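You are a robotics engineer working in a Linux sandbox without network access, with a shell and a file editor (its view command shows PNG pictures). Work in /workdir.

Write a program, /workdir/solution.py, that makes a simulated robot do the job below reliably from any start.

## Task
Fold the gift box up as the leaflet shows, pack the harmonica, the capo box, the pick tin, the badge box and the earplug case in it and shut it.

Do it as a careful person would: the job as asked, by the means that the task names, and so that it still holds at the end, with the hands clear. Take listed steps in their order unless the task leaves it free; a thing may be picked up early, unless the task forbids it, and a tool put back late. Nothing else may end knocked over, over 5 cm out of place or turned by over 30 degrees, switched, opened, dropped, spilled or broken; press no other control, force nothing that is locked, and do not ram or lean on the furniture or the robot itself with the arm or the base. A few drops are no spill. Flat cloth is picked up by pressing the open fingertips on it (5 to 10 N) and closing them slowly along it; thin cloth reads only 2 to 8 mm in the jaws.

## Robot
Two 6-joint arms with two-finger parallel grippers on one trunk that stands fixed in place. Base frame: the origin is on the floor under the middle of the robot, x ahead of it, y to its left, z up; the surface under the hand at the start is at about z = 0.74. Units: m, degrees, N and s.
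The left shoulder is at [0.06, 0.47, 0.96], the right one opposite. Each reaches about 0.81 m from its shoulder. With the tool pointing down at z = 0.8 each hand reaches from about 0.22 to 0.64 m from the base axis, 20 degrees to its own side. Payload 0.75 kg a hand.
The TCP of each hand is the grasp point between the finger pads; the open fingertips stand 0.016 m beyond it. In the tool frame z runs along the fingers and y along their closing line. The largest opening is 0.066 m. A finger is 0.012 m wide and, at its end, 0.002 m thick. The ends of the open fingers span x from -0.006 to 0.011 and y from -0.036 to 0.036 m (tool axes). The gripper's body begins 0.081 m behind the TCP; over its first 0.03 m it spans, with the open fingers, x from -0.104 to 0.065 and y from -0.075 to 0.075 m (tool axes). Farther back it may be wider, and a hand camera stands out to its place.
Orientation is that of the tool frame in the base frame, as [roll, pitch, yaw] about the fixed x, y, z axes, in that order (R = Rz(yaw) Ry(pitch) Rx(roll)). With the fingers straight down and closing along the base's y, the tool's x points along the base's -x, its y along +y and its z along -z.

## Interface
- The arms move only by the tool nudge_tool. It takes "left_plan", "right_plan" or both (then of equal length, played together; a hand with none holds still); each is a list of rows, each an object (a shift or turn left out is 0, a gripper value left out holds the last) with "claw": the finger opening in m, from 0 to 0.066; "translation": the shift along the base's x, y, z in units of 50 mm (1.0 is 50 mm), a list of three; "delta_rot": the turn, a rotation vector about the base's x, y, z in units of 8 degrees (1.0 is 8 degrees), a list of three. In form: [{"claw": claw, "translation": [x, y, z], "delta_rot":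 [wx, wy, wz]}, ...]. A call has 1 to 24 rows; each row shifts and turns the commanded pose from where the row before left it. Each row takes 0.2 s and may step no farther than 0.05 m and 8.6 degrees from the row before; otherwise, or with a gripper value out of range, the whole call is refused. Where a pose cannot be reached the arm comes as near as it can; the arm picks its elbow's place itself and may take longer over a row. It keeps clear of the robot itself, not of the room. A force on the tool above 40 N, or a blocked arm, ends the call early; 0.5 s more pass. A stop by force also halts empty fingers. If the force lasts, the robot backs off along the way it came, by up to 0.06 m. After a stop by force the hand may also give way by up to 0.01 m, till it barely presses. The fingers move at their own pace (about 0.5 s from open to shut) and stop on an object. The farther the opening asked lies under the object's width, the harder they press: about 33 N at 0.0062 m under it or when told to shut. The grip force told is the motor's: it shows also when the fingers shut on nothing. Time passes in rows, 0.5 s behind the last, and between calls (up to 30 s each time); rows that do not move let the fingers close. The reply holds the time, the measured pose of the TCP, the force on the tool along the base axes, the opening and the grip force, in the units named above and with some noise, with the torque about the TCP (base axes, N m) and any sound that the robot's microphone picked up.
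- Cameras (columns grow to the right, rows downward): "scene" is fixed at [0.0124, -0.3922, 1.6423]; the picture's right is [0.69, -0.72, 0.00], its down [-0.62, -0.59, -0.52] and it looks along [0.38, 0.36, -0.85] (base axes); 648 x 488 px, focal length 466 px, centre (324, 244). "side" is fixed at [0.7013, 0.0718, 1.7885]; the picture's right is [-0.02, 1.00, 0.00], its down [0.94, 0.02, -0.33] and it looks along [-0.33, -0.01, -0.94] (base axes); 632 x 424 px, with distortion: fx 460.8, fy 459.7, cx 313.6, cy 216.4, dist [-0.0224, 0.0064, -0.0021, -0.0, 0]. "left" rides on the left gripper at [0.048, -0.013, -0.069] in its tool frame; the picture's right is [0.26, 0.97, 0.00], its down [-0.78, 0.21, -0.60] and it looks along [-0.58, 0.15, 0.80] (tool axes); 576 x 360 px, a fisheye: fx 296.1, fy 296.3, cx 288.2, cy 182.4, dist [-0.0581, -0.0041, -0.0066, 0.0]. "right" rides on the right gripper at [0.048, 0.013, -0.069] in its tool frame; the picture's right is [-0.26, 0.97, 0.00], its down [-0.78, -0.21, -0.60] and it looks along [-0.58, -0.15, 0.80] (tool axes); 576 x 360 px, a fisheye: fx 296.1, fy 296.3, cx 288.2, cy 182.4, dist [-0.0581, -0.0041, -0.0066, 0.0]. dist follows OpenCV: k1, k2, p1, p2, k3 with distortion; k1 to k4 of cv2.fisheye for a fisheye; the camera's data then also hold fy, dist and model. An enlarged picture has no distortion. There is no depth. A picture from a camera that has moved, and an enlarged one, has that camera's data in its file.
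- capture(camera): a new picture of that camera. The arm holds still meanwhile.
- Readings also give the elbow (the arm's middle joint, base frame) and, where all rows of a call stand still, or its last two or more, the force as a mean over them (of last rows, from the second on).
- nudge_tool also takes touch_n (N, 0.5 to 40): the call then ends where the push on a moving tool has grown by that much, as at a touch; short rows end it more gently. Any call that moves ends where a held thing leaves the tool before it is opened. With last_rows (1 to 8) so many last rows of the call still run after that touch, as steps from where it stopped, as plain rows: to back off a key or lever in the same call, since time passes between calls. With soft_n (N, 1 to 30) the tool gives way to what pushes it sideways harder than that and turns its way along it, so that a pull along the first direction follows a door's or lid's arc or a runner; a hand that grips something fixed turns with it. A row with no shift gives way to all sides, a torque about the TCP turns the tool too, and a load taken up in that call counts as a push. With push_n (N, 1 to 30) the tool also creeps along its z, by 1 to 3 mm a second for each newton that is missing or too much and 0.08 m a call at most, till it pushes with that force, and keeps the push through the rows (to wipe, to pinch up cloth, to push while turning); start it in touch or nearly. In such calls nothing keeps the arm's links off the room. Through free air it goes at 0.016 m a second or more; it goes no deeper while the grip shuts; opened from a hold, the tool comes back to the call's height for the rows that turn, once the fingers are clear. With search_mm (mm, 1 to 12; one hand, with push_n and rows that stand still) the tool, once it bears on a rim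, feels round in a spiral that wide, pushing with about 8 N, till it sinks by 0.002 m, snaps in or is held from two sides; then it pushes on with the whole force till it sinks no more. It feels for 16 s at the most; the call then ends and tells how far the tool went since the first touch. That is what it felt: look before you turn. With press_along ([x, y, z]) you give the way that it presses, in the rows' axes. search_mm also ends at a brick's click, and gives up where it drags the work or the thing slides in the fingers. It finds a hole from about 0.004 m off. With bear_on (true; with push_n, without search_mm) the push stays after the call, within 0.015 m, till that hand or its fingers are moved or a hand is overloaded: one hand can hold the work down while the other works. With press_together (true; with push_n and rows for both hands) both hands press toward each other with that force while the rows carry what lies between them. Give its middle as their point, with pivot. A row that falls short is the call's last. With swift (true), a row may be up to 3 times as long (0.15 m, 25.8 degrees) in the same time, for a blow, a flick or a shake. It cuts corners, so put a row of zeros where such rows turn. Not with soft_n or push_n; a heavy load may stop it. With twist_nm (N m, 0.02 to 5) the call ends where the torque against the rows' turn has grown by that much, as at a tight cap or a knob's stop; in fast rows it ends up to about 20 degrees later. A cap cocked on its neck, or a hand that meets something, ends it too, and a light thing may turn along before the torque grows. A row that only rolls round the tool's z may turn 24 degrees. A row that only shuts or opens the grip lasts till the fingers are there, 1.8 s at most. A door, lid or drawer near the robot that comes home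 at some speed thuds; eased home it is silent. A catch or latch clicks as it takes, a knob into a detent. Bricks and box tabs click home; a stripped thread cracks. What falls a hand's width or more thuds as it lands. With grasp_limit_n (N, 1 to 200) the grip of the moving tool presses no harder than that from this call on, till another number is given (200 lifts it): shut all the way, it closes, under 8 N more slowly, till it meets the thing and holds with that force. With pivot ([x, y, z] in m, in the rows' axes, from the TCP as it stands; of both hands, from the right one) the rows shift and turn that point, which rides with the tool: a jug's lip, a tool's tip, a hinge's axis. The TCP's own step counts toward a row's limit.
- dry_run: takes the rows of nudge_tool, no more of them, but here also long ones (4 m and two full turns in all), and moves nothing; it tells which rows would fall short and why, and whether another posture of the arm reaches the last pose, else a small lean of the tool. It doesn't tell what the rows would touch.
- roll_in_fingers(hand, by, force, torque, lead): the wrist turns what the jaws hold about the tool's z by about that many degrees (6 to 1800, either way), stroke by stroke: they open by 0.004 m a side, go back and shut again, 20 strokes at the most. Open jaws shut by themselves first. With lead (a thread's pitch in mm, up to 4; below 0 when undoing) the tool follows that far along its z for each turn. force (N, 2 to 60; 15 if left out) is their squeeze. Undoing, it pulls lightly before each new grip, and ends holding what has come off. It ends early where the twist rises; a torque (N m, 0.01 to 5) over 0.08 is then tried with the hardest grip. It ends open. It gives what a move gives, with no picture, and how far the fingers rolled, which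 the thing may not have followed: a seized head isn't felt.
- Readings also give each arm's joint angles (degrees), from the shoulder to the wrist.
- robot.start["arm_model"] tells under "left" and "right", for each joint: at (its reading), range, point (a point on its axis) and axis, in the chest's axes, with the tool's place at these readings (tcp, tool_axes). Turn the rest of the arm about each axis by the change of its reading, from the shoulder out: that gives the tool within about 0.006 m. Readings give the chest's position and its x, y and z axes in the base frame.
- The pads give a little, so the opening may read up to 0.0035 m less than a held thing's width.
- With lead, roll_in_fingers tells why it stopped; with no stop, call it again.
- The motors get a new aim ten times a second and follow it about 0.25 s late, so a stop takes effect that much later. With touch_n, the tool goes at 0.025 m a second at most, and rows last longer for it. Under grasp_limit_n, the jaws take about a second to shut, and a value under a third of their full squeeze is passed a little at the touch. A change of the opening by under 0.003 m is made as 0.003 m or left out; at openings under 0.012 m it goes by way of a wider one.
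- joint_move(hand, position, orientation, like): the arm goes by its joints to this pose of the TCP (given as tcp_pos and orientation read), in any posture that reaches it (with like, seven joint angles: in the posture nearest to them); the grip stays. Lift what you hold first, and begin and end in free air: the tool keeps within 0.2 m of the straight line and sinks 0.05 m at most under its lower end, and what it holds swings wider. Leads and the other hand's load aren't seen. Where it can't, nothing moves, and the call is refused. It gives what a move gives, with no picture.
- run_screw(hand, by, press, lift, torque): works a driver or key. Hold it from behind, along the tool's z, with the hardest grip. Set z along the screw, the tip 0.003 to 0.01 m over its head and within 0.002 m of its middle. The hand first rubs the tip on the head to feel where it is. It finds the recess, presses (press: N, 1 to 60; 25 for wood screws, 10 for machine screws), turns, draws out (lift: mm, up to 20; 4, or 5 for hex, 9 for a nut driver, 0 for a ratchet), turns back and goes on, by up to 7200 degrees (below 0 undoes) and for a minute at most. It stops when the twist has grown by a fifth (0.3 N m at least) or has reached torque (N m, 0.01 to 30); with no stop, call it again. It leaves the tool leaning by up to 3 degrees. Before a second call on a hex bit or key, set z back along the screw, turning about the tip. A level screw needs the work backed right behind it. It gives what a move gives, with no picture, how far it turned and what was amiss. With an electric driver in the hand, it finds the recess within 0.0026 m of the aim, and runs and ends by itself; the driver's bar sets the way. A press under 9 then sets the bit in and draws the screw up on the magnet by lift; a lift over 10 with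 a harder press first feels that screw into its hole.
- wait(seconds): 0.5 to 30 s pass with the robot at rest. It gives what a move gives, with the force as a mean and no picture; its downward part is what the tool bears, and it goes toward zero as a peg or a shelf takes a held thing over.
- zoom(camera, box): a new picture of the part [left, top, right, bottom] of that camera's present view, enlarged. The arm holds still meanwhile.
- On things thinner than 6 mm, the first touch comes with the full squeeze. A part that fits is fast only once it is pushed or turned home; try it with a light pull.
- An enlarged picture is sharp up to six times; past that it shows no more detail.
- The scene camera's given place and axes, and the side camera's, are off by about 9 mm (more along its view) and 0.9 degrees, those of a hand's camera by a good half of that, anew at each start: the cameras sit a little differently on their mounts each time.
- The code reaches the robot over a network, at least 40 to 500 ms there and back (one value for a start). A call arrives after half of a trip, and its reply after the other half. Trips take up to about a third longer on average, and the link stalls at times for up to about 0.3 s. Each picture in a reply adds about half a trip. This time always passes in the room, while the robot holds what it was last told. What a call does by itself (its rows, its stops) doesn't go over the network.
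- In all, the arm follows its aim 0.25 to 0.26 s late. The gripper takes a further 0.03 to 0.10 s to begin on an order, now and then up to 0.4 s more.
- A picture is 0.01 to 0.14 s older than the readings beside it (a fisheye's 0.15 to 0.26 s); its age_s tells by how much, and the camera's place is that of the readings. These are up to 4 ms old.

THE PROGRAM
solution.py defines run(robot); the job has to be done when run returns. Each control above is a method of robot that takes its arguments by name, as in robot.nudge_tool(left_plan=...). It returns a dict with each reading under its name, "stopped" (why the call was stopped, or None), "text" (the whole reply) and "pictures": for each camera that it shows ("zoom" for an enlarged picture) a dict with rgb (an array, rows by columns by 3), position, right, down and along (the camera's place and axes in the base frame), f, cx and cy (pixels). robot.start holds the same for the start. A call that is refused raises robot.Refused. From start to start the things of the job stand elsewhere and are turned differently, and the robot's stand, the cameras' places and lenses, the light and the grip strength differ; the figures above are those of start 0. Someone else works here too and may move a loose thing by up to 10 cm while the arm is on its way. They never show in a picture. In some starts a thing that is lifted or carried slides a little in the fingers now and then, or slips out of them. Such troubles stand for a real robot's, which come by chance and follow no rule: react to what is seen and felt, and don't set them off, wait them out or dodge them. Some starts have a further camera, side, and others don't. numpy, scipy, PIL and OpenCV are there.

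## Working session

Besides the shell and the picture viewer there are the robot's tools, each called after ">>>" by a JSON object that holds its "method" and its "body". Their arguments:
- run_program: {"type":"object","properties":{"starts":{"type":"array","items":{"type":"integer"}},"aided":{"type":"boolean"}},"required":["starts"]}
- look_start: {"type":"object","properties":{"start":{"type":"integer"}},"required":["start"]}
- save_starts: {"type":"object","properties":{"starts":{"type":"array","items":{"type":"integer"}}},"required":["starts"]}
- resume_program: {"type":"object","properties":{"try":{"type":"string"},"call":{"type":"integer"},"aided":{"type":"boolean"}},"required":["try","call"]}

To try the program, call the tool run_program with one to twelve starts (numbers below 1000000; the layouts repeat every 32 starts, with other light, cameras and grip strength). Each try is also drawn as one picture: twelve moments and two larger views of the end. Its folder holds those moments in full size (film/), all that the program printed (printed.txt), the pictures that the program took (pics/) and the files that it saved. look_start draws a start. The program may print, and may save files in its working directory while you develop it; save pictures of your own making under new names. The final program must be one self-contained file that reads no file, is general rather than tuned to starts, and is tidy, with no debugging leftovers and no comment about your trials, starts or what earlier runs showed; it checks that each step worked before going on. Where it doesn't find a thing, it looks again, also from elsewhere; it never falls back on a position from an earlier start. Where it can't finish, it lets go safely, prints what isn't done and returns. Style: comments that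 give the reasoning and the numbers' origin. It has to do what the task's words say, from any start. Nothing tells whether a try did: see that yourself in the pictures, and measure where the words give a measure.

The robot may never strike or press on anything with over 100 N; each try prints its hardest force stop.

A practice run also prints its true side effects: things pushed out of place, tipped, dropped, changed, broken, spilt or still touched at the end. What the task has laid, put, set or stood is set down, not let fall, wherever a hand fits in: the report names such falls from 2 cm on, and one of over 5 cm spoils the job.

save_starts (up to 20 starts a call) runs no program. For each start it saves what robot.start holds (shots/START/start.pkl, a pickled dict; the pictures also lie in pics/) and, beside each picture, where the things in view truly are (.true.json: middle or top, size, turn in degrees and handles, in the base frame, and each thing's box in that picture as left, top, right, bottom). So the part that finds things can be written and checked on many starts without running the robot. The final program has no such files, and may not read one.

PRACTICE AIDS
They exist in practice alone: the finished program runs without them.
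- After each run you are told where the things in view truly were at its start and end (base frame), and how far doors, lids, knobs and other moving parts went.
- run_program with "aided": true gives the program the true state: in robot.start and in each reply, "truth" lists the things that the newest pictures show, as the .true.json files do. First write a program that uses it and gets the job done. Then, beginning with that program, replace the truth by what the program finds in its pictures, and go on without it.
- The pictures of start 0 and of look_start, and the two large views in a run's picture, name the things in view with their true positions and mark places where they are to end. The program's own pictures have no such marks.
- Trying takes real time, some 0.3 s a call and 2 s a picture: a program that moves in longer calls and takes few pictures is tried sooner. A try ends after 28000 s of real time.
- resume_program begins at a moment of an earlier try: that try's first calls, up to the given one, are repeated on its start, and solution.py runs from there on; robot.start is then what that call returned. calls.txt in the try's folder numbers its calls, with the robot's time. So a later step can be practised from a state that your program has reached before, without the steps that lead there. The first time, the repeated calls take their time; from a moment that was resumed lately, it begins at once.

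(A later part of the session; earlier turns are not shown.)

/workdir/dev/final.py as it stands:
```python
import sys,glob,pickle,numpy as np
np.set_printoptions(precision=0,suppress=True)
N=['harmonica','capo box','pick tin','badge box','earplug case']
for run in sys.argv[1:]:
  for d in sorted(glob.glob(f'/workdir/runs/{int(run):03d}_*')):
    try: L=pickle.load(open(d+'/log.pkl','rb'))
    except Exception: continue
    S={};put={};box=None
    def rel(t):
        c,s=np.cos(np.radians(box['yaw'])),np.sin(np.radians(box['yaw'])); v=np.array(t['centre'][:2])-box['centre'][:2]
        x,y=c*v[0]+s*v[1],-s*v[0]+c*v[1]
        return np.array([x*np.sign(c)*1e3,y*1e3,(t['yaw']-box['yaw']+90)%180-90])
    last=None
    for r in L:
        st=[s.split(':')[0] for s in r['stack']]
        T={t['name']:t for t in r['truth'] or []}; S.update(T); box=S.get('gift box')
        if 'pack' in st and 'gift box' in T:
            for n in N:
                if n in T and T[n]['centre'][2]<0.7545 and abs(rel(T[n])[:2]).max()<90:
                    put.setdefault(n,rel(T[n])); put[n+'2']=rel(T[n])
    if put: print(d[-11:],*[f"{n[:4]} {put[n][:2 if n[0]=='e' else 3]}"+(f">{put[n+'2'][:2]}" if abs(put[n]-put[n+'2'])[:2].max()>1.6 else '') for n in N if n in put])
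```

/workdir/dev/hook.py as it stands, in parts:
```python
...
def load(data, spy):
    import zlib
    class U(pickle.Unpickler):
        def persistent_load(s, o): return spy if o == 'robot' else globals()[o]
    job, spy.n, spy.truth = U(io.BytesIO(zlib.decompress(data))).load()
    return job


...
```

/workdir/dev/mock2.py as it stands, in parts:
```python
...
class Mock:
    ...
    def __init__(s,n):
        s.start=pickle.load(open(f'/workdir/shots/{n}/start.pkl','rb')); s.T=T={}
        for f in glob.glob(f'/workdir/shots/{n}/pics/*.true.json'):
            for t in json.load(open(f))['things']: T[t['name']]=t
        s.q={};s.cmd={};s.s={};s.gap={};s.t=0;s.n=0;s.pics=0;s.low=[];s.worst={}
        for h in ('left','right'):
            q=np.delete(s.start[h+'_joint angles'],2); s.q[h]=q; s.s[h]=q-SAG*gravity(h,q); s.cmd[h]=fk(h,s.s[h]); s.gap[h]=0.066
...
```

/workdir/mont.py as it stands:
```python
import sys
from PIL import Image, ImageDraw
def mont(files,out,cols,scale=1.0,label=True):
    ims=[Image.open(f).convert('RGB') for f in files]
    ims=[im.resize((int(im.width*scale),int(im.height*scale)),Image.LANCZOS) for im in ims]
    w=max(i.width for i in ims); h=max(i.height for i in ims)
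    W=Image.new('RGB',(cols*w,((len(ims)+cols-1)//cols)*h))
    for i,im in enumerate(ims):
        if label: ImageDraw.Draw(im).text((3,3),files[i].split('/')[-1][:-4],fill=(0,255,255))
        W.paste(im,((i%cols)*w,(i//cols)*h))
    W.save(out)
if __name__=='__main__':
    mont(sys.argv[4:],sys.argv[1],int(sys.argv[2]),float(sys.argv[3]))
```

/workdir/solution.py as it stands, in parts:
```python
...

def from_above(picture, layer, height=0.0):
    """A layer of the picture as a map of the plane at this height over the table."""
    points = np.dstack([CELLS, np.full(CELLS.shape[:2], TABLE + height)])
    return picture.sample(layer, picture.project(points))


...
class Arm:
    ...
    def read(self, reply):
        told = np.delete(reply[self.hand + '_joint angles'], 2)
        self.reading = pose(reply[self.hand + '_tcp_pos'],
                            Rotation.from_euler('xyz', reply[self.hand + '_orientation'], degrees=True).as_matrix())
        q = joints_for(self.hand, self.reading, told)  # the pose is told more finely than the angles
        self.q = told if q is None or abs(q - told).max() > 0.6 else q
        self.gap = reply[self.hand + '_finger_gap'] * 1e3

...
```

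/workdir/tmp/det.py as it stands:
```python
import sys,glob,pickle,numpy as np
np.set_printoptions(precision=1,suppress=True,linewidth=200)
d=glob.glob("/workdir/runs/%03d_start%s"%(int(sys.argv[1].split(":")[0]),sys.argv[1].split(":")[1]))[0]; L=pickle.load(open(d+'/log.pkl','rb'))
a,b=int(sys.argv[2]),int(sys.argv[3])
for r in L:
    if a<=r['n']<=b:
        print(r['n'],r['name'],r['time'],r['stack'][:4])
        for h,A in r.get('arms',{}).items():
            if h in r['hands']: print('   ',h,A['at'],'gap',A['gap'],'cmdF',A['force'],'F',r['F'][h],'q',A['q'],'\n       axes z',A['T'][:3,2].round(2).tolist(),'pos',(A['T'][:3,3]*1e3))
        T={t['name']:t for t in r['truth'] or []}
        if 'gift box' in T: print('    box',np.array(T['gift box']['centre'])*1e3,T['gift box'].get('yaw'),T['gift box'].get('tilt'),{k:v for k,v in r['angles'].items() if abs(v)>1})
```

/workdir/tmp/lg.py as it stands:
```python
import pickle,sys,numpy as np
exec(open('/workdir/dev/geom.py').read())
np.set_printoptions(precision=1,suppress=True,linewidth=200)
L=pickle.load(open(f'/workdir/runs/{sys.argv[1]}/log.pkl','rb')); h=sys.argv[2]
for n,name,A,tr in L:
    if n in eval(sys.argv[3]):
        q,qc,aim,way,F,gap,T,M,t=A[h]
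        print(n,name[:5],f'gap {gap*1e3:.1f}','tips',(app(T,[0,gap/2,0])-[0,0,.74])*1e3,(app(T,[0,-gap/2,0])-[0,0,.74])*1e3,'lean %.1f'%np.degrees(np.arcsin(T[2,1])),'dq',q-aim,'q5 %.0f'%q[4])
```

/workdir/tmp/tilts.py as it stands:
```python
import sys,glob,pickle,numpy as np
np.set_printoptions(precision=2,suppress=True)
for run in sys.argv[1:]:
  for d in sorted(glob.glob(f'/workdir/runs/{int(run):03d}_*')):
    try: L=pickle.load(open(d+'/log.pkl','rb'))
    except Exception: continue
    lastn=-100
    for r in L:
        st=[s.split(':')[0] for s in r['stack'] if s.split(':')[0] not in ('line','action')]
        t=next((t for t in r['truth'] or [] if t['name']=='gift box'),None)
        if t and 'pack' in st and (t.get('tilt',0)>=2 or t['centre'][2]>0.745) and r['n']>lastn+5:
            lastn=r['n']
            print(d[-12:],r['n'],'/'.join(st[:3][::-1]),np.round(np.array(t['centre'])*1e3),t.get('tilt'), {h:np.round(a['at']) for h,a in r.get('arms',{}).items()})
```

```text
[5@433] [6@466] raise the far wing: not done yet
raise the flap: not done yet
[7@694] [8@740] [9@765] [10@792] [11@816] move the badge box: the badge box is not between the fingers
[12@864] 877 !! ['stopped in row 17 (left hand): the held thing left the tool;']
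move the earplug case: stopped in row 17 (left hand): the held thing left the tool; the commanded pose is now the measured one
move the earplug case: cannot make out the earplug case
move the earplug case: cannot make out the earplug case
move the earplug case: cannot make out the earplug case
move the earplug case: cannot make out the earplug case
move the earplug case: cannot make out the earplug case
move the earplug case: cannot make out the earplug case
move the earplug case: cannot make out the earplug case
move the earplug case: cannot make out the earplug case
move the earplug case: cannot make out the earplug case
TROUBLE pack the earplug case 1701 could not move the earplug case

start 140: the program ran to its end; ended at 2282 s after 1027 calls; force stops 0; side effects: none; picture: runs/076_start140/film.png
truly, at the start (base frame, m): gift box middle [0.396, -0.099, 0.741], turned 11.0 degrees; harmonica middle [0.476, -0.407, 0.75], turned 68.0 degrees; gift box inside top [0.396, -0.097, 0.743], turned 11.0 degrees; capo box middle [0.34, -0.394, 0.75], turned 20.0 degrees; pick tin middle [0.629, -0.315, 0.749], turned 132.0 degrees; badge box middle [0.506, 0.208, 0.749], turned 171.0 degrees; earplug case middle [0.423, 0.266, 0.75], turned -167.0 degrees; gift box inner wall middle [0.428, -0.258, 0.741], turned to -0.0 degrees (shut 90.0, open 0.0); gift box wall top middle [0.422, -0.229, 0.741], turned to -0.0 degrees (shut 90.0, open 0.0); gift box left front ear middle [0.296, -0.224, 0.741], turned to -0.0 degrees (shut 90.0, open 0.0); gift box front wall middle [0.417, -0.2, 0.741], turned to -0.0 degrees (shut 90.0, open 0.0); gift box lid middle [0.357, 0.098, 0.741], turned to 0.0 degrees (shut 90.0, open 0.0); gift box back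 wall middle [0.376, 0.002, 0.741], turned to -0.0 degrees (shut 90.0, open 0.0); gift box left lid wing middle [0.246, 0.079, 0.741], turned to 0.0 degrees (shut 90.0, open 0.0); gift box left back ear middle [0.255, -0.023, 0.741], turned to 0.0 degrees (shut 90.0, open 0.0); gift box lid flap middle [0.338, 0.19, 0.741], turned to 0.0 degrees (shut 90.0, open 0.0)
truly, at the end (base frame, m): gift box middle [0.375, -0.018, 0.741], turned 2.0 degrees; harmonica middle [0.347, 0.029, 0.753], turned 1.0 degrees; gift box inside top [0.375, -0.017, 0.743], turned 2.0 degrees; capo box middle [0.34, -0.003, 0.753], turned -179.0 degrees; pick tin middle [0.422, -0.044, 0.752], turned -177.0 degrees; badge box middle [0.349, -0.054, 0.752], turned -177.0 degrees; earplug case middle [0.434, 0.013, 0.753], turned 152.0 degrees; gift box left front ear middle [0.311, -0.094, 0.768], turned to 89.6 degrees (shut 90.0, open 0.0); gift box wall top middle [0.378, -0.092, 0.795], turned to 89.5 degrees (shut 90.0, open 0.0); gift box front wall middle [0.379, -0.095, 0.768], turned to 89.5 degrees (shut 90.0, open 0.0); gift box inner wall middle [0.378, -0.088, 0.768], turned to 89.7 degrees (shut 90.0, open 0.0); gift box lid flap middle [0.378, -0.084, 0.772], turned to 87.3 degrees (shut 90.0, open 0.0); gift box left back ear middle [0.305, 0.052, 0.768], turned to 89.4 degrees (shut 90.0, open 0.0); gift box back wall middle [0.372, 0.059, 0.768], turned to 87.6 degrees (shut 90.0, open 0.0); gift box right front ear middle [0.446, -0.089, 0.768], turned to 89.6 degrees (shut 90.0, open 0.0); gift box left side middle [0.279, -0.022, 0.768], turned to 89.3 degrees (shut 90.0, open 0.0)
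truly, parts that move: gift box inner wall turns from 90 (shut) to 0 (open) degrees: -0 at the start, -0 to 125.8 on the way, 89.7 at the end; gift box wall top turns from 90 (shut) to 0 (open) degrees: -0 at the start, -1.6 to 93.8 on the way, 89.5 at the end; gift box left front ear turns from 90 (shut) to 0 (open) degrees: -0 at the start, -63.8 to 143.4 on the way, 89.6 at the end; gift box front wall turns from 90 (shut) to 0 (open) degrees: -0 at the start, -0.1 to 90.5 on the way, 89.5 at the end; gift box lid turns from 90 (shut) to 0 (open) degrees: 0 at the start, -0.4 to 92.4 on the way, 92.4 at the end; gift box back wall turns from 90 (shut) to 0 (open) degrees: -0 at the start, -2.2 to 90.5 on the way, 87.6 at the end; gift box left lid wing turns from 90 (shut) to 0 (open) degrees: 0 at the start, 0 to 157.6 on the way, 89.6 at the end; gift box left back ear turns from 90 (shut) to 0 (open) degrees: 0 at the start, -64.1 to 138 on the way, 89.4 at the end
[0@0] [1@60] [2@150] raise the near side: not done yet
[3@384] [4@409] 455 !! ['heard: click, click']
[5@463] [6@496] raise the near wing: not done yet
raise the near wing: not done yet
raise the near wing: not done yet
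raise the far wing: not done yet
raise the flap: not done yet
[7@781] [8@827] [9@852] [10@879] 891 !! ['stopped in row 6 (right hand): the held thing left the tool;']
move the pick tin: stopped in row 6 (right hand): the held thing left the tool; the commanded pose is now the measured one
[11@923] [12@950] [13@977] DONE 1027
```

```bash
cd /workdir && python3 lg.py 76:139 814 900 | cut -c1-260
```

```text
/workdir/runs/076_start139 1 1701
814 view_of/go r[27 -54 89] e[1 -1 -3] g66 back:42 far back ear:93 far side:90 near side:89 near front ear:90 inner:89 top:90 front:90 far front ear:90 <gift 375 -18 741 1 0> 
815 view_of/wait  
816 seek/view_of  fit 0.92 moved [ 2.4 -1.8] off [ 1.1 -2.7] -0.2  | pick tin 0.79 [424.5 -46.2] off [ 1.5 -2.2] 0
817 view_of/park r[-114 -375 240] e[-3 2 -2] g66 far wing:96 flap:75 near wing:89 
818 view_of/go l[-23 419 89] e[-0 0 -3] g66 near back ear:86 
819 view_of/wait  
820 seek/view_of   | badge box 0.90 [381.3 388. ] off [0.3 3. ] 0
821 go/claw l[-22 418 89] e[2 -1 -3] g56  
822 carry/go l[11 408 33] e[0 -0 -0] g56  <badg 318 358 749 74 0> 
823 bring/carry l[10 409 7] e[-0 1 -2] g56  
824 carry/settle l[11 409 8] e[0 0 -1] g56  
825 carry/claw l[13 407 10] e[2 -1 1] g0  
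826 back_off/push l[14 407 10] e[4 -1 2] g0  
827 back_off/draw_back l[14 407 29] e[3 -2 0] g0  
828 back_off/draw_back l[8 409 53] e[-3 0 -0] g0  
829 back_off/rise l[10 410 94] e[-1 1 -0] g0  
830 go/claw l[11 410 95] e[0 1 1] g66  
831 view_of/go l[-24 418 91] e[0 -0 -1] g66  
832 view_of/wait  
833 seek/view_of   | badge box 0.00 
834 view_of/go l[-48 426 216] e[-1 2 4] g66  
835 view_of/wait  
836 seek/view_of   | badge box 0.89 [319.3 360.8] off [1.3 2.8] -1
837 view_of/go l[-85 397 90] e[-1 0 -1] g66  
838 view_of/wait  
839 seek/view_of   | badge box 0.88 [319. 360.] off [1. 2.] 0
840 go/claw l[-86 398 89] e[-2 1 -3] g56  
841 carry/go l[-53 381 33] e[-1 -0 -1] g56 back:26 lid:-2 flap:79 <gift 388 -51 741 2 0> <harm 359 -1 753 2 0> <capo 356 -46 753 -177 0> <pick 436 -74 752 -179 0> 
842 bring/carry l[-50 381 8] e[2 -1 -0] g56 back:19 flap:76 <gift 392 -60 741 2 0> <harm 362 -11 753 2 0> <capo 359 -55 753 -177 0> <pick 440 -83 752 -179 0> 
843 carry/settle l[-50 382 9] e[2 0 0] g56  
844 carry/settle l[-52 382 9] e[-0 0 -0] g56  
845 carry/claw l[-52 382 8] e[0 0 -0] g33  
846 carry/go l[-28 -36 82] e[2 1 4] g33 back:23 <badg 346 -59 821 1 9> 
847 carry/wait  
848 bring/carry  fit 1.00 moved [ 16.7 -37.5] off [0.8 1.8] -0.0 
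849 bring/carry l[-31 -34 32] e[-1 2 7] g33  <badg 343 -57 773 1 5> 
850 carry/settle l[-28 -39 30] e[2 -2 4] g34  <gift 395 -65 741 2 0> <harm 365 -16 753 3 0> <capo 363 -60 753 -177 0> <pick 443 -87 752 -179 0> <badg 346 -61 772 2 2> 
851 carry/settle l[-28 -40 28] e[2 -3 3] g34  
852 bring/carry l[-27 -41 28] e[3 -4 14] g35  
853 carry/settle l[-27 -41 28] e[3 -4 14] g35  
854 carry/settle l[-26 -41 27] e[4 -4 14] g35  
855 carry/claw l[-27 -43 28] e[4 -6 14] g40  <capo 364 -61 754 -177 4> 
856 bring/carry l[-33 -32 67] e[-3 5 -11] g41  <gift 391 -63 741 3 0> <harm 359 -13 753 2 0> <capo 358 -55 753 179 0> <pick 439 -86 752 -178 0> <badg 341 -50 772 -5 0> 
857 view_of/park l[-101 402 234] e[-0 -21 -7] g41  
858 view_of/park l[-104 422 241] e[-4 -0 -1] g41  
859 view_of/go r[-50 -68 92] e[1 -1 1] g66  
860 view_of/wait  
861 seek/view_of  fit 0.90 moved [ 16.5 -43.2] off [ 1.6 -0.8] -0.2  | badge box 0.44 [355.8 -40. ] off [14.8 10. ] -1
862 view_of/go r[-83 -40 211] e[-1 0 -1] g66  
863 view_of/wait  
864 seek/view_of  fit 1.00 moved [ 1.3 -0.9] off [ 2.8 -1.7] -0.2  | badge box 0.57 [350.5 -43.5] off [9.5 6.5] -1
865 view_of/park r[-143 -327 242] e[-3 2 0] g66  
866 go/claw l[-107 471 241] e[-6 1 -1] g66  
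867 view_of/go l[64 420 90] e[2 1 -2] g66  
868 view_of/wait  
869 seek/view_of   | earplug case 0.91 [469.3 346. ] off [0.3 3. ] 51
870 carry/go l[94 408 31] e[-2 1 -3] g66  <work 775 470 760 -86 0> 
871 carry/settle l[95 408 30] e[-1 1 -3] g66  
872 carry/settle l[95 408 34] e[-0 2 0] g66  
873 bring/carry l[96 407 7] e[0 1 -2] g66  <work 775 470 800 -95 0> 
874 carry/settle l[98 407 8] e[2 0 -1] g66  
875 carry/settle l[94 408 7] e[-1 1 -2] g66  
876 carry/claw l[93 408 8] e[-2 1 -1] g40  <earp 468 346 750 125 0> 
877 carry/go l[65 119 209] e[0 0 0] g0 near back ear:83 <earp 371 10 765 -4 77>  stopped in row 17 (left hand): the held thing left the tool;
878 carry/wait  
879 back_off/push l[65 119 209] e[-0 -0 -0] g0  
880 back_off/draw_back l[59 126 230] e[-1 2 3] g0  
881 back_off/draw_back l[55 129 254] e[2 -2 4] g0  
882 back_off/rise l[53 131 293] e[0 0 3] g0  
883 go/claw l[53 131 297] e[0 -0 6] g66  
884 view_of/go l[36 151 223] e[-1 0 5] g66  
885 view_of/wait  
886 seek/view_of   | earplug case 0.58 [372.  10.] off [1. 0.] 4
887 view_of/park l[-101 471 246] e[-0 0 5] g66  
888 view_of/go r[-35 47 95] e[4 0 3] g66  
889 view_of/wait  
890 seek/view_of  fit 0.87 moved [-0.3 -0.3] off [ 2.5 -2.1] -0.4  | earplug case 0.45 [369.   6.] off [-2. -4.] 19
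891 view_of/go r[-53 26 208] e[0 -2 -4] g66  
892 view_of/wait  
893 seek/view_of  fit 0.90 moved [-1.1 -0. ] off [ 1.4 -2.1] -0.3  | earplug case 0.47 [366.8   4.8] off [-4.2 -5.2] 8
894 view_of/go r[-23 -330 229] e[-3 -2 -3] g66  
895 view_of/wait  
896 survey/view_of   | earplug case 0.27 
897 view_of/park r[-141 -325 236] e[-3 3 -5] g66  
898 view_of/go l[17 459 237] e[-0 -0 5] g66  
899 view_of/wait  
900 survey/view_of   | earplug case 0.29 
```

```bash
cd /workdir && python3 tmp/tilts.py 76 | head; python3 tmp/puts.py 76 | grep -E "TILT|true \((-|[0-4],)" | cut -c1-200; python3 dev/final.py 76 | cut -c1-200
```

```text
076_start118 766 pack/bring/carry [367. -14. 744.] 2 {'left': array([-104.,  417.,  244.]), 'right': array([-29.,  54.,  17.])}
076_start119 882 pack/bring/carry [379.  -9. 748.] 5 {'left': array([55., 32., 15.]), 'right': array([-117., -387.,  241.])}
tart118 0 r [-29.  49.  15.] z [0.5  0.21] x [-0.86  0.12] model (3, 'near side', 2) true (3, 'near side', 2) back 41 42 -> 41 lid 1 0 TILT 2
tart119 4 l [58. 30. 14.] z [ 0.25 -0.25] x [-0.66  0.66] model (9, 'far wing', 0) true (11, 'far wing', 0) back 41 42 -> 38 lid 4 0 TILT 5
76_start101 harm [-25.  49.   1.]>[-27.  46.] capo [-36.   5.  -1.]>[-40.  10.] pick [ 45. -27.   0.]>[ 46. -25.] badg [-28. -43.   0.]>[-30. -43.] earp [58. 30.]
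76_start109 harm [-29.  48.  -1.] capo [-35.   7.  -1.]>[-35.  16.] pick [ 48. -27.  -1.] badg [-36. -36.   1.]>[-36. -34.] earp [52. 34.]
76_start111 harm [-24.  50.   1.] capo [-34.   6.   1.]>[-34.  18.] pick [ 54. -23.  -1.] badg [-23. -39.   0.]>[-24. -35.] earp [56. 29.]
76_start114 harm [-25.  47.   0.] capo [-37.   9.   0.] pick [ 43. -27.  -1.]>[ 43. -24.] badg [-29. -42.   0.] earp [54. 36.]>[57. 34.]
76_start117 harm [-30.  45.  -1.]>[-30.  47.] capo [-39.   7.   0.]>[-40.  14.] pick [ 50. -23.   0.]>[ 49. -25.] badg [-22. -37.   0.] earp [55. 34.]
76_start118 harm [-27.  46.   3.] capo [-33.   6.   0.]>[-35.  13.] pick [ 49. -25.   0.]>[ 49. -28.] badg [-31. -39.   0.] earp [55. 32.]
76_start119 harm [-28.  45.   0.] capo [-35.   6.   1.]>[-36.  13.] pick [ 46. -25.   0.]>[ 42. -27.] badg [-32. -36.   0.] earp [54. 22.]
76_start120 harm [-24.  45.   0.]>[-24.  48.] capo [-33.   7.   0.]>[-34.  13.] pick [ 47. -23.   0.]>[ 47. -28.] badg [-27. -39.   1.] earp [54. 26.]
76_start122 harm [-27.  46.   0.]>[-27.  48.] capo [-34.   7.   0.]>[-36.  10.] pick [ 46. -25.  -1.] badg [-29. -38.   2.] earp [56. 32.]
76_start139 harm [-27.  49.   0.] capo [-31.  10.   0.]>[-33.  10.] pick [ 48. -27.  -1.]
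76_start140 harm [-25.  49.   0.] capo [-33.  11.  -1.]>[-34.  18.] pick [ 46. -25.  -1.]>[ 46. -27.] badg [-27. -37.   0.]>[-27. -34.] earp [60. 29.]
076_start97 harm [-24.  47.   0.] capo [-33.   6.   0.]>[-35.   9.] pick [ 49. -26.  -1.] badg [-25. -42.   1.] earp [58. 37.]
```

```bash
cd /workdir && cat > tmp/slips.py <<'E'
import sys,glob,pickle,numpy as np
np.set_printoptions(precision=0,suppress=True)
for d in sorted(glob.glob('/workdir/runs/0[4-9]*_start*')):
    try: L=pickle.load(open(d+'/log.pkl','rb'))
    except Exception: continue
    for i,r in enumerate(L):
        st=[s.split(':')[0] for s in r.get('stack',[])]
        if 'carry' in st and any('left the tool' in t for t in r['text']):
            h=r['hands'][0]; a=r['arms'][h]
            print(d[-12:],r['n'],'pack' if 'pack' in st else 'room',h,a['at'],r['text'][0][:20],[(t['name'],np.round(np.array(t['centre'])*1e3),t['tilt']) for t in r['truth'] or [] if not t['name'].startswith(('gift','work'))][:5], r['text'][1:])
E
python3 tmp/slips.py | cut -c1-260; ls runs/076_start139 ; tail -3 runs/076_start139/calls.txt; python3 tmp/det.py 76:139 839 843 | cut -c1-250
```

```text
calls.txt
film
film.png
log.pkl
pics
printed.txt
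solution.py
states.pkl
1699 3192.2 s nudge_tool
1700 3193.5 s nudge_tool
1701 3195.0 s nudge_tool
839 capture None ['capture:491', 'view:498', 'view_of:1587', '<genexpr>:1618']
    box [375. -18. 741.] 1.0 0 {'back': 41.5, 'far back ear': 92.9, 'far wing': 95.6, 'near back ear': 85.6, 'flap': 75.3, 'near wing': 89.1, 'near front ear': 89.6, 'top': 89.9}
840 nudge_tool 1841.3 ['claw:485', 'go:973', 'carry:1662', 'bring:1736']
    left [-86.2 397.7  88.9] gap 56.099999999999994 cmdF [0. 0. 0.] F [0.5, 0.7, 5.5] q [ 21.3  -3.8 140.7   5.   43.    0.5] 
       axes z [-0.0, -0.0, -1.0] pos [284.4 375.8 827.2]
    box [375. -18. 741.] 1.0 0 {'back': 41.5, 'far back ear': 92.9, 'far wing': 95.6, 'near back ear': 85.6, 'flap': 75.3, 'near wing': 89.1, 'near front ear': 89.6, 'top': 89.9}
841 nudge_tool 1846.1 ['go:974', 'carry:1662', 'bring:1736', 'pack:1892']
    left [-52.7 381.4  33.1] gap 56.099999999999994 cmdF [0. 0. 0.] F [3.5, -3.8, 6.9] q [ 42.3  20.8 129.4 -30.3  50.3 -33.9] 
       axes z [0.13, 0.48, -0.87] pos [318.1 359.9 771.4]
    box [388. -51. 741.] 2.0 0 {'back': 25.9, 'far back ear': 92.8, 'far wing': 95.6, 'lid': -2.4, 'near back ear': 83.9, 'flap': 78.9, 'near wing': 89.1, 'near front ear': 89.6, 'top': 89.9}
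842 nudge_tool 1847.6 ['line:469', 'carry:1664', 'bring:1736', 'pack:1892']
    left [-50.  380.9   8.5] gap 56.099999999999994 cmdF [0. 0. 0.] F [-8.4, 5.5, 7.0] q [ 42.2  25.4 129.  -33.3  46.5 -30.2] 
       axes z [0.14, 0.48, -0.87] pos [320.8 359.5 746.8]
    box [392. -60. 741.] 2.0 0 {'back': 19.2, 'far back ear': 92.8, 'far wing': 95.6, 'lid': -3.2, 'near back ear': 83.8, 'flap': 76.0, 'near wing': 89.1, 'near front ear': 89.6, 'top': 89.9}
843 nudge_tool 1848.5 ['settle:481', 'carry:1665', 'bring:1736', 'pack:1892']
    left [-50.  381.5   9. ] gap 56.099999999999994 cmdF [0. 0. 0.] F [-5.1, 5.2, 5.0] q [ 42.3  25.5 129.  -33.5  46.8 -29.7] 
       axes z [0.14, 0.48, -0.86] pos [320.8 360.1 747.4]
    box [392. -60. 741.] 2.0 0 {'back': 19.2, 'far back ear': 92.8, 'far wing': 95.6, 'lid': -3.1, 'near back ear': 83.8, 'flap': 75.8, 'near wing': 89.1, 'near front ear': 89.6, 'top': 89.9}Traceback (most recent call last):
  File "/workdir/tmp/slips.py", line 7, in <module>
    st=[s.split(':')[0] for s in r.get('stack',[])]
                                 ^^^^^
AttributeError: 'tuple' object has no attribute 'get'
```

```bash
cd /workdir && cat > tmp/incarry.py <<'E'
import sys,glob,pickle,re,numpy as np
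for d in sorted(glob.glob('/workdir/runs/07[1-9]_start*')):
    try: L=pickle.load(open(d+'/log.pkl','rb'))
    except Exception: continue
    for i,r in enumerate(L):
        st=[s.split(':')[0] for s in r.get('stack',[])]
        if 'carry' in st and 'fit' in r:
            m=re.match(r'fit (\S+) moved \[(.*?)\] off \[(.*?)\] (\S+)',r['fit'])
            mv,off=(np.array(m.group(k).split(),float) for k in (2,3))
            if float(m.group(1))>0.6 and (np.hypot(*mv)>7.5 or np.hypot(*off)>7 or abs(float(m.group(4)))>2): print(d[-12:],r['n'],r['fit'])
E
python3 tmp/incarry.py | cut -c1-200; python3 mont.py tmp/v.png 2 1.0 $(ls runs/076_start139/pics/*.png | awk -F/ '{split($NF,a,"_"); if (a[1]+0>=885 && a[1]+0<=960) print}' | sed -n '1,6p'); ls runs/076_start139/pics/*.png | awk -F/ '{split($NF,a,"_"); if (a[1]+0>=885 && a[1]+0<=990) print $NF}' | tr '\n' ' '
```

```text
/071_start45 782 fit 0.96 moved [-1.9 -3. ] off [-10.7  -1.3] 0.3 
/071_start45 807 fit 0.98 moved [1.2 2.4] off [-9.2  2.7] 0.4 
/071_start45 832 fit 0.85 moved [-0.5  2. ] off [-7.5  0.7] 0.5 
/073_start46 806 fit 0.92 moved [-2.4 -0.9] off [-4.4 -5.7] -1.5 
/073_start51 881 fit 0.77 moved [-3.9 -1.6] off [-9.9  1.6] -0.4 
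/073_start51 906 fit 1.00 moved [ 1.  -2.1] off [-7.6 -0.2] 0.2 
/073_start53 796 fit 0.95 moved [1.4 0.1] off [7.3 0.3] -0.8 
/073_start53 848 fit 0.88 moved [ 5.6 -0.7] off [7.8 1.4] -0.3 
/073_start54 771 fit 0.93 moved [1.9 0.6] off [9.9 0.1] 1.7 
/073_start54 822 fit 1.00 moved [-0.1  0.3] off [7.5 1.2] 1.1 
/073_start54 846 fit 0.93 moved [-2.   1.6] off [8.2 2.5] 1.3 
/074_start57 741 fit 0.98 moved [2.7 0.1] off [ 2.7 -7.2] -0.6 
/074_start57 766 fit 0.97 moved [-3.9 -2.4] off [-3.8 -6.2] -1.5 
/074_start64 735 fit 0.93 moved [-0.3  1.8] off [7.9 1.1] 0.4 
/074_start64 760 fit 0.94 moved [-1.2 -0.8] off [ 7.3 -0. ] 0.1 
/074_start64 806 fit 1.00 moved [ 1.1 -0.4] off [8.5 0.6] 0.1 
/074_start64 834 fit 0.96 moved [-0.4  2.2] off [9.7 2.9] -0.1 
/074_start78 768 fit 0.91 moved [-0.7 -1.2] off [-3.5 -7.7] -0.9 
/074_start78 796 fit 1.00 moved [-19.5   1.9] off [-22.8  -4.5] -0.6 
/074_start78 821 fit 0.90 moved [19.6  0.5] off [-3.2 -4. ] -0.4 
/074_start83 713 fit 1.00 moved [-1.7  0.8] off [-10.    1.6] -0.1 
/074_start83 785 fit 0.80 moved [-1.7 -2.7] off [-10.5  -0.1] -0.5 
/074_start83 813 fit 0.93 moved [-0.7 -2. ] off [-9.9 -1. ] 0.6 
/074_start83 838 fit 1.00 moved [-0.9 -0. ] off [-7.   1.1] 0.4 
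/075_start74 772 fit 0.89 moved [8.7 1.9] off [7.8 2.5] 2.8 
/075_start80 743 fit 0.90 moved [2.1 0.8] off [ 8.2 -3.8] -0.4 
/075_start80 766 fit 1.00 moved [ 0.8 -1.1] off [ 8.1 -3.4] -0.4 
/075_start80 815 fit 0.90 moved [ 1.4 -0.4] off [ 7.8 -1.1] 0.9 
076_start109 818 fit 0.85 moved [-4.9  0.5] off [-10.3  -0.2] -0.9 
076_start109 845 fit 0.96 moved [-3.6  3.1] off [-13.2   2.2] 0.1 
076_start109 871 fit 0.87 moved [-2.8  4.7] off [-10.    3.1] 0.2 
076_start117 873 fit 0.94 moved [ 1.9 -0.2] off [7.9 0.3] 0.1 
076_start117 944 fit 0.82 moved [ 2.9 -3. ] off [8.3 1.5] 1.4 
076_start118 762 fit 1.00 moved [-1.5  1.1] off [7.5 1.3] 0.6 
076_start118 791 fit 0.95 moved [ 0.2 -2.5] off [10.9 -0.4] 0.3 
076_start118 815 fit 0.88 moved [-3.2 -0.9] off [ 7.6 -0.2] 0.4 
076_start118 865 fit 0.92 moved [-0.2  1.9] off [8.4 2.3] 0.3 
076_start120 735 fit 0.96 moved [2.5 0.8] off [ 7.2 -3. ] -0.9 
076_start120 826 fit 0.76 moved [4.2 2.4] off [ 7.1 -1.2] 1.0 
076_start139 848 fit 1.00 moved [ 16.7 -37.5] off [0.8 1.8] -0.0 
/076_start97 767 fit 0.96 moved [1.7 0.6] off [ 7.1 -4. ] -0.5 
/076_start97 795 fit 1.00 moved [2.9 0.3] off [ 6.7 -3. ] -0.3 
888_left.png 901_left.png 904_left.png 907_left.png 916_left.png 930_right.png 933_right.png 938_left.png 955_left.png 959_right.png 962_right.png 965_right.png 969_left.png 973_right.png 977_left.png 981_right.png 984_right.png 988_right.png 
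```

```bash
cd /workdir && sed -i 's/        st=\[s.split/        if not isinstance(r,dict): break\n        st=[s.split/' tmp/slips.py && python3 tmp/slips.py | cut -c1-260; python3 lg.py 74:78 790 800 | cut -c1-200; ls runs/076_start139/pics/*.png | awk -F/ '{split($NF,a,"_"); if (a[1]+0>=895 && a[1]+0<=965) print $NF}' | tr '\n' ' '; python3 mont.py tmp/v.png 2 1.0 runs/076_start139/pics/{916_left,930_right,933_right,955_left,959_right,962_right}.png
```

```text
/070_start16 63 room right [-201. -236.   51.] stopped in row 6 (ri [('harmonica', array([ 668., -356.,  750.]), 0), ('capo box', array([ 523., -396.,  750.]), 0), ('pick tin', array([ 373., -349.,  749.]), 0), ('badge box', array([368., 432., 749.]), 0), ('ea
076_start117 894 pack right [ 101. -372.   49.] stopped in row 6 (ri [('harmonica', array([342.,  37., 753.]), 0), ('capo box', array([332.,  -2., 753.]), 0), ('pick tin', array([ 478., -421.,  749.]), 0), ('badge box', array([494., 349., 749.]), 0), ('earplug
076_start120 781 pack right [  92. -359.   50.] stopped in row 5 (ri [('harmonica', array([350.,  37., 753.]), 0), ('capo box', array([341.,  -6., 753.]), 0), ('pick tin', array([ 480., -430.,  749.]), 0), ('badge box', array([473., 363., 749.]), 0), ('earplug
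076_start139 877 pack left [ 65. 119. 209.] stopped in row 17 (l [('harmonica', array([360., -14., 753.]), 0), ('capo box', array([358., -55., 753.]), 0), ('pick tin', array([439., -86., 752.]), 0), ('badge box', array([341., -50., 772.]), 0), ('earplug case',
076_start140 891 pack right [ 188. -227.   51.] stopped in row 6 (ri [('harmonica', array([346.,  28., 753.]), 0), ('capo box', array([340.,  -9., 753.]), 0), ('pick tin', array([ 611., -296.,  749.]), 0), ('badge box', array([561., 316., 749.]), 0), ('earplug
/workdir/runs/074_start78 1 904
790 carry/settle l[151 413 6] e[2 -1 -2] g56 near wing:90 back:42 flap:76 far wing:97 far back ear:92 top:90 <gift 374 -4 741 1 0> 
791 carry/settle l[148 412 10] e[-1 -1 2] g56  
792 carry/claw l[148 412 12] e[-1 -1 4] g33  
793 carry/go l[26 123 166] e[54 123 98] g33 near back ear:86 near side:89 far side:90 <badg 395 117 905 66 10> 
794 carry/go l[-28 -2 71] e[2 -3 3] g33 near front ear:90 inner:89 front:90 far front ear:90 <badg 344 -7 810 1 5> 
795 carry/wait  
796 bring/carry  fit 1.00 moved [-19.5   1.9] off [-22.8  -4.5] -0.6 
797 bring/carry l[-29 3 24] e[1 2 -1] g33  <badg 323 0 763 1 6> 
798 carry/settle l[-31 1 24] e[-1 -0 -1] g33  <badg 321 -3 763 1 6> 
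799 bring/carry l[-30 -0 15] e[-0 -1 3] g33  <badg 322 -4 755 1 6> 
800 carry/settle l[-30 -0 15] e[0 -2 3] g33   left hand out of reach, approached as far as the arm can: row 1 (row 1: the arm would meet the robot's body; short by 0.008 m and 1.0 degrees)
901_left.png 904_left.png 907_left.png 916_left.png 930_right.png 933_right.png 938_left.png 955_left.png 959_right.png 962_right.png 965_right.png 
```

View /workdir/tmp/v.png

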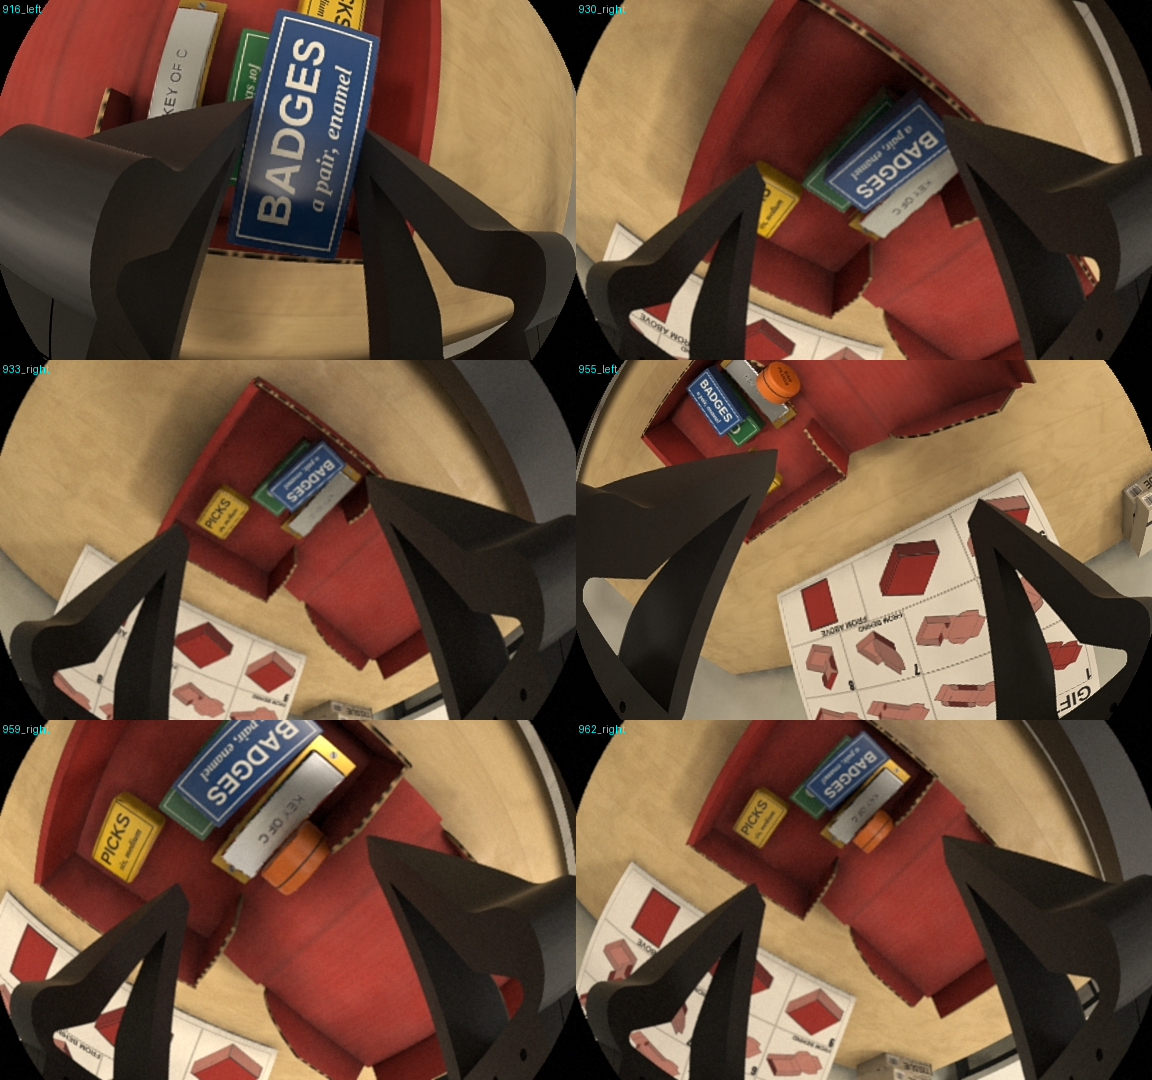

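```bash
cd /workdir && cat > tmp/others.py <<'E'
import glob,json,numpy as np
for n in range(32):
    T={}
    for f in glob.glob(f'/workdir/shots/{n}/pics/*.true.json'):
        for t in json.load(open(f))['things']: T[t['name']]=t
    print(n,round(T['gift box']['yaw']),[(k[:14],[round(c*100) for c in t['centre'][:2]],[round(s*100) for s in t.get('size',[])]) for k,t in T.items() if not k.startswith(('gift','harm','capo','pick','badge','earp'))])
E
python3 tmp/others.py | cut -c1-230
```

```text
0 -7 []
1 24 []
2 25 []
3 18 []
4 -26 []
5 -16 []
6 21 []
7 -17 []
8 30 []
9 -8 []
10 1 []
11 25 []
12 11 []
13 -12 []
14 0 []
15 -28 []
16 25 []
17 10 []
18 19 []
19 22 []
20 169 []
21 7 []
22 22 []
23 -4 []
24 -13 []
25 16 []
26 19 []
27 33 []
28 -17 []
29 -8 []
30 177 []
31 10 []
```

```bash
cd /workdir && python3 mont.py tmp/v.png 6 0.42 $(for n in $(seq 0 31); do ls shots/$n/pics/*scene.png | head -1; done) && python3 - <<'E'
import glob,pickle,numpy as np
E=[]
for d in sorted(glob.glob('/workdir/runs/07[1-9]_start*')):
    try: L=pickle.load(open(d+'/log.pkl','rb'))
    except Exception: continue
    for i,r in enumerate(L):
        st=[s.split(':')[0] for s in r['stack'] if s.split(':')[0] not in ('line','action')]
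        if st[:2]==['claw','carry'] and r['hands'] and L[i-1]['arms'][r['hands'][0]]['gap']<r['arms'][r['hands'][0]]['gap']:
            E.append(L[i-1]['arms'][r['hands'][0]]['err'][2])
print(len(E),np.percentile(E,[0,5,50,95,99,100]).round(1),np.sort(E)[-8:].round(1))
E
```

```text
409 [-3.6 -1.4  0.7  4.   7.  13.8] [ 6.   6.2  6.5  7.1  7.4  8.4  9.2 13.8]
```

View /workdir/tmp/v.png

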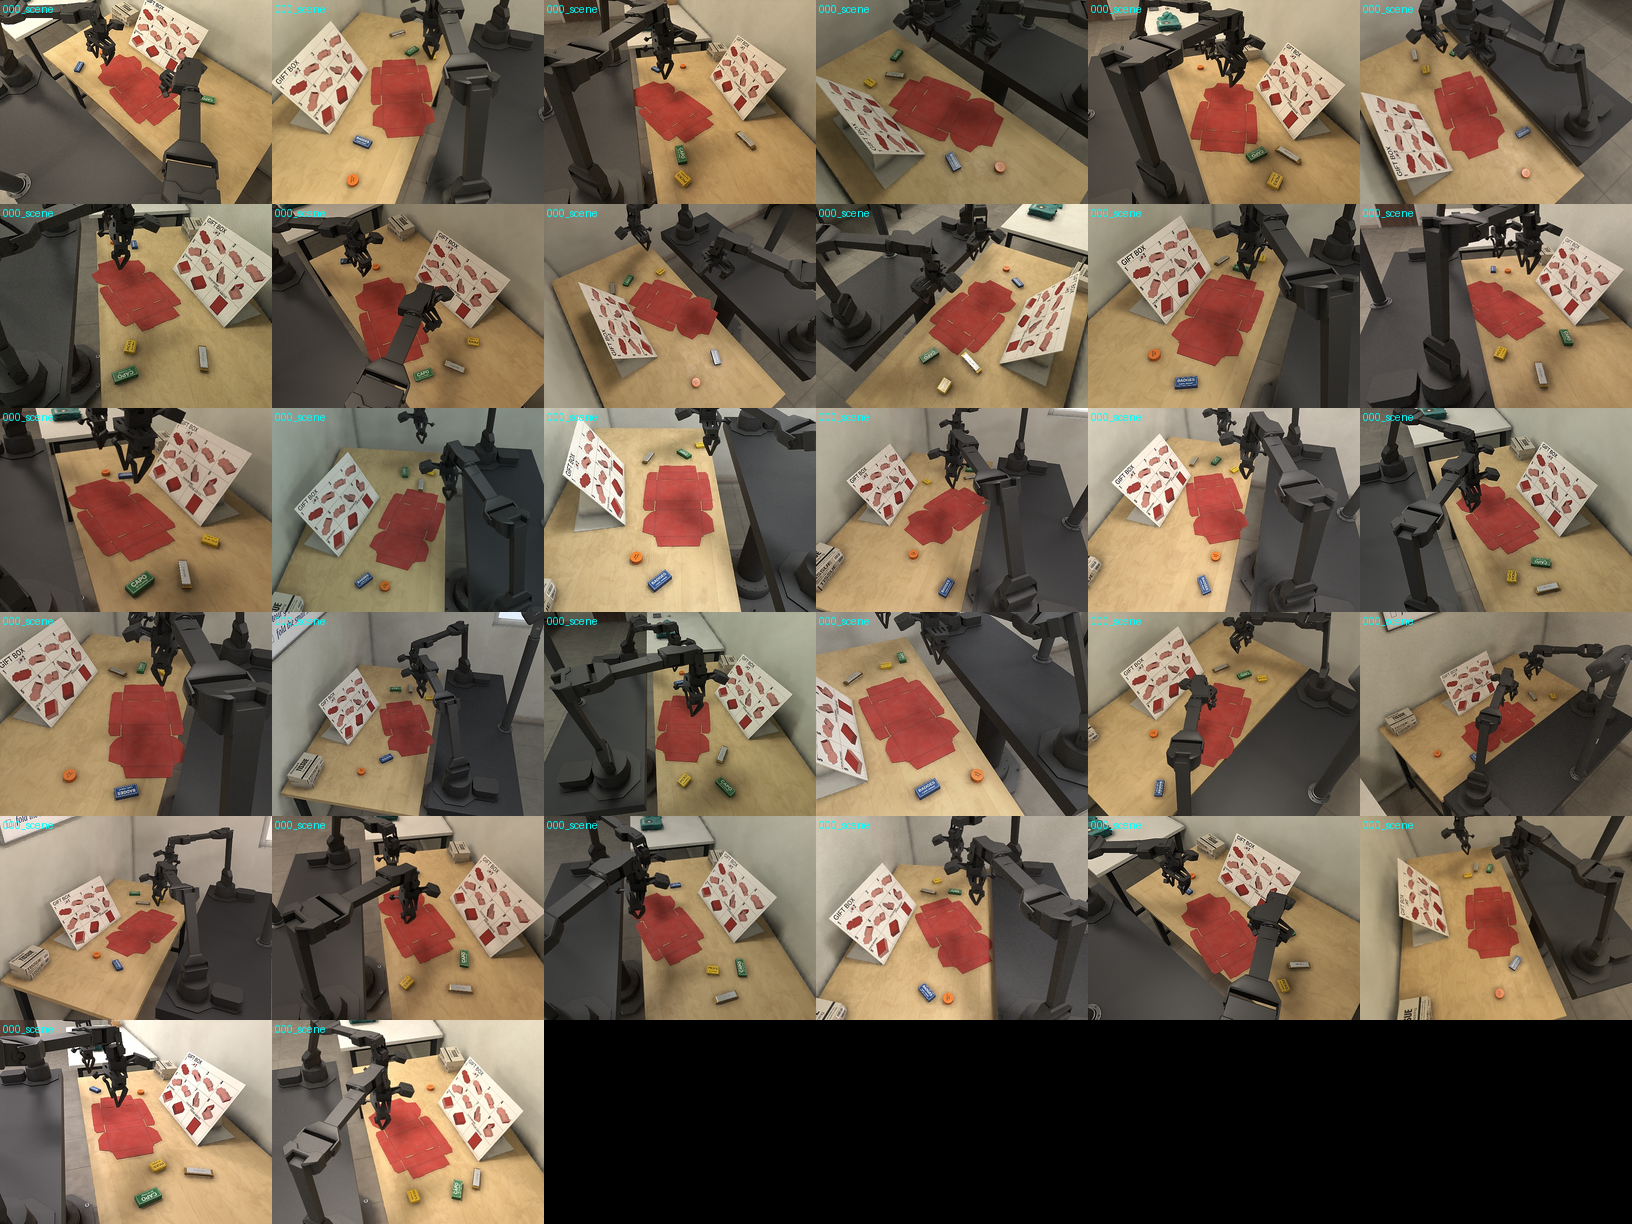

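```bash
cd /workdir && cat > tmp/foot.py <<'E'
import glob,pickle,sys
G={}; exec(open('/workdir/solution.py').read(),G); import numpy as np
class S: pass
seen={}
for d in sorted(glob.glob('/workdir/runs/07[1-9]_start*')):
    try: st=pickle.load(open(d+'/states.pkl','rb'))
    except Exception: continue
    if 8 not in st: continue
    job=G['load'](st[8][1],S()); C=G['CELLS']; w=G['cv2'].blur(job.wood,(5,5)); side=np.sign(job.box.T[1,1])
    out=[]
    for y in (0,0.1,0.15,0.2,0.25,0.3,0.35):
        j=np.abs(C[0,:,1]-y*side).argmin(); col=(w[:,j]<-0.5)&(C[:,j,0]>0.54)
        out.append(round(C[col.argmax(),j,0]*1e3) if col.any() else 0)
    seen[int(d.split('start')[1])%32]=out
for k in sorted(seen): print(k,seen[k])
E
python3 tmp/foot.py
```

```text
0 [540, 540, 546, 540, 542, 540, 762]
1 [552, 644, 642, 640, 638, 636, 752]
2 [680, 676, 674, 672, 680, 0, 0]
3 [586, 540, 540, 608, 610, 0, 0]
4 [540, 540, 540, 0, 552, 554, 0]
5 [542, 540, 544, 540, 540, 0, 0]
6 [540, 554, 706, 0, 0, 0, 0]
7 [656, 542, 0, 0, 0, 0, 0]
8 [540, 654, 824, 0, 0, 0, 570]
9 [540, 574, 540, 690, 542, 540, 0]
10 [568, 540, 540, 568, 546, 0, 602]
11 [616, 610, 608, 662, 852, 852, 852]
12 [636, 630, 626, 540, 0, 0, 0]
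13 [540, 544, 540, 566, 0, 570, 598]
14 [540, 564, 540, 542, 0, 590, 606]
15 [546, 566, 556, 0, 0, 0, 0]
16 [568, 674, 678, 718, 0, 0, 0]
17 [540, 540, 542, 540, 560, 0, 0]
18 [708, 708, 0, 0, 0, 540, 0]
19 [644, 664, 676, 684, 830, 0, 0]
20 [540, 542, 674, 682, 690, 698, 550]
21 [612, 556, 582, 578, 694, 842, 540]
22 [540, 648, 650, 564, 0, 0, 0]
23 [540, 648, 540, 0, 0, 0, 0]
24 [540, 642, 584, 558, 738, 604, 0]
25 [540, 796, 0, 0, 0, 0, 0]
26 [540, 678, 668, 658, 742, 0, 0]
27 [540, 648, 654, 658, 0, 0, 0]
28 [550, 540, 540, 0, 0, 0, 596]
29 [540, 550, 544, 562, 0, 0, 0]
30 [548, 542, 712, 712, 0, 0, 600]
31 [560, 540, 558, 558, 0, 0, 670]
```

```bash
cd /workdir && cat > tmp/foot2.py <<'E'
import glob,pickle,sys
G={}; exec(open('/workdir/solution.py').read(),G); import numpy as np, cv2
tiles=[]
for n in range(32):
    st=pickle.load(open(f'/workdir/shots/{n}/start.pkl','rb'))
    p=G['Picture'](st['pictures'].get('side',st['pictures']['scene']))
    im=G['from_above'](p,p.rgb.astype('f')).astype(np.uint8)[200:380,170:530].copy()  # x .5-.86, y -.36...36
    for x in (0.6,0.65,0.7): im[int((x-0.5)/0.002),::4]=(0,0,255)
    cv2.putText(im,str(n),(3,16),0,0.6,(0,255,0),2); tiles.append(im)
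cv2.imwrite('/workdir/tmp/v.png',np.vstack([np.hstack(tiles[i:i+4]) for i in range(0,32,4)])[...,::-1])
E
python3 tmp/foot2.py
```

```text
(no output)
```

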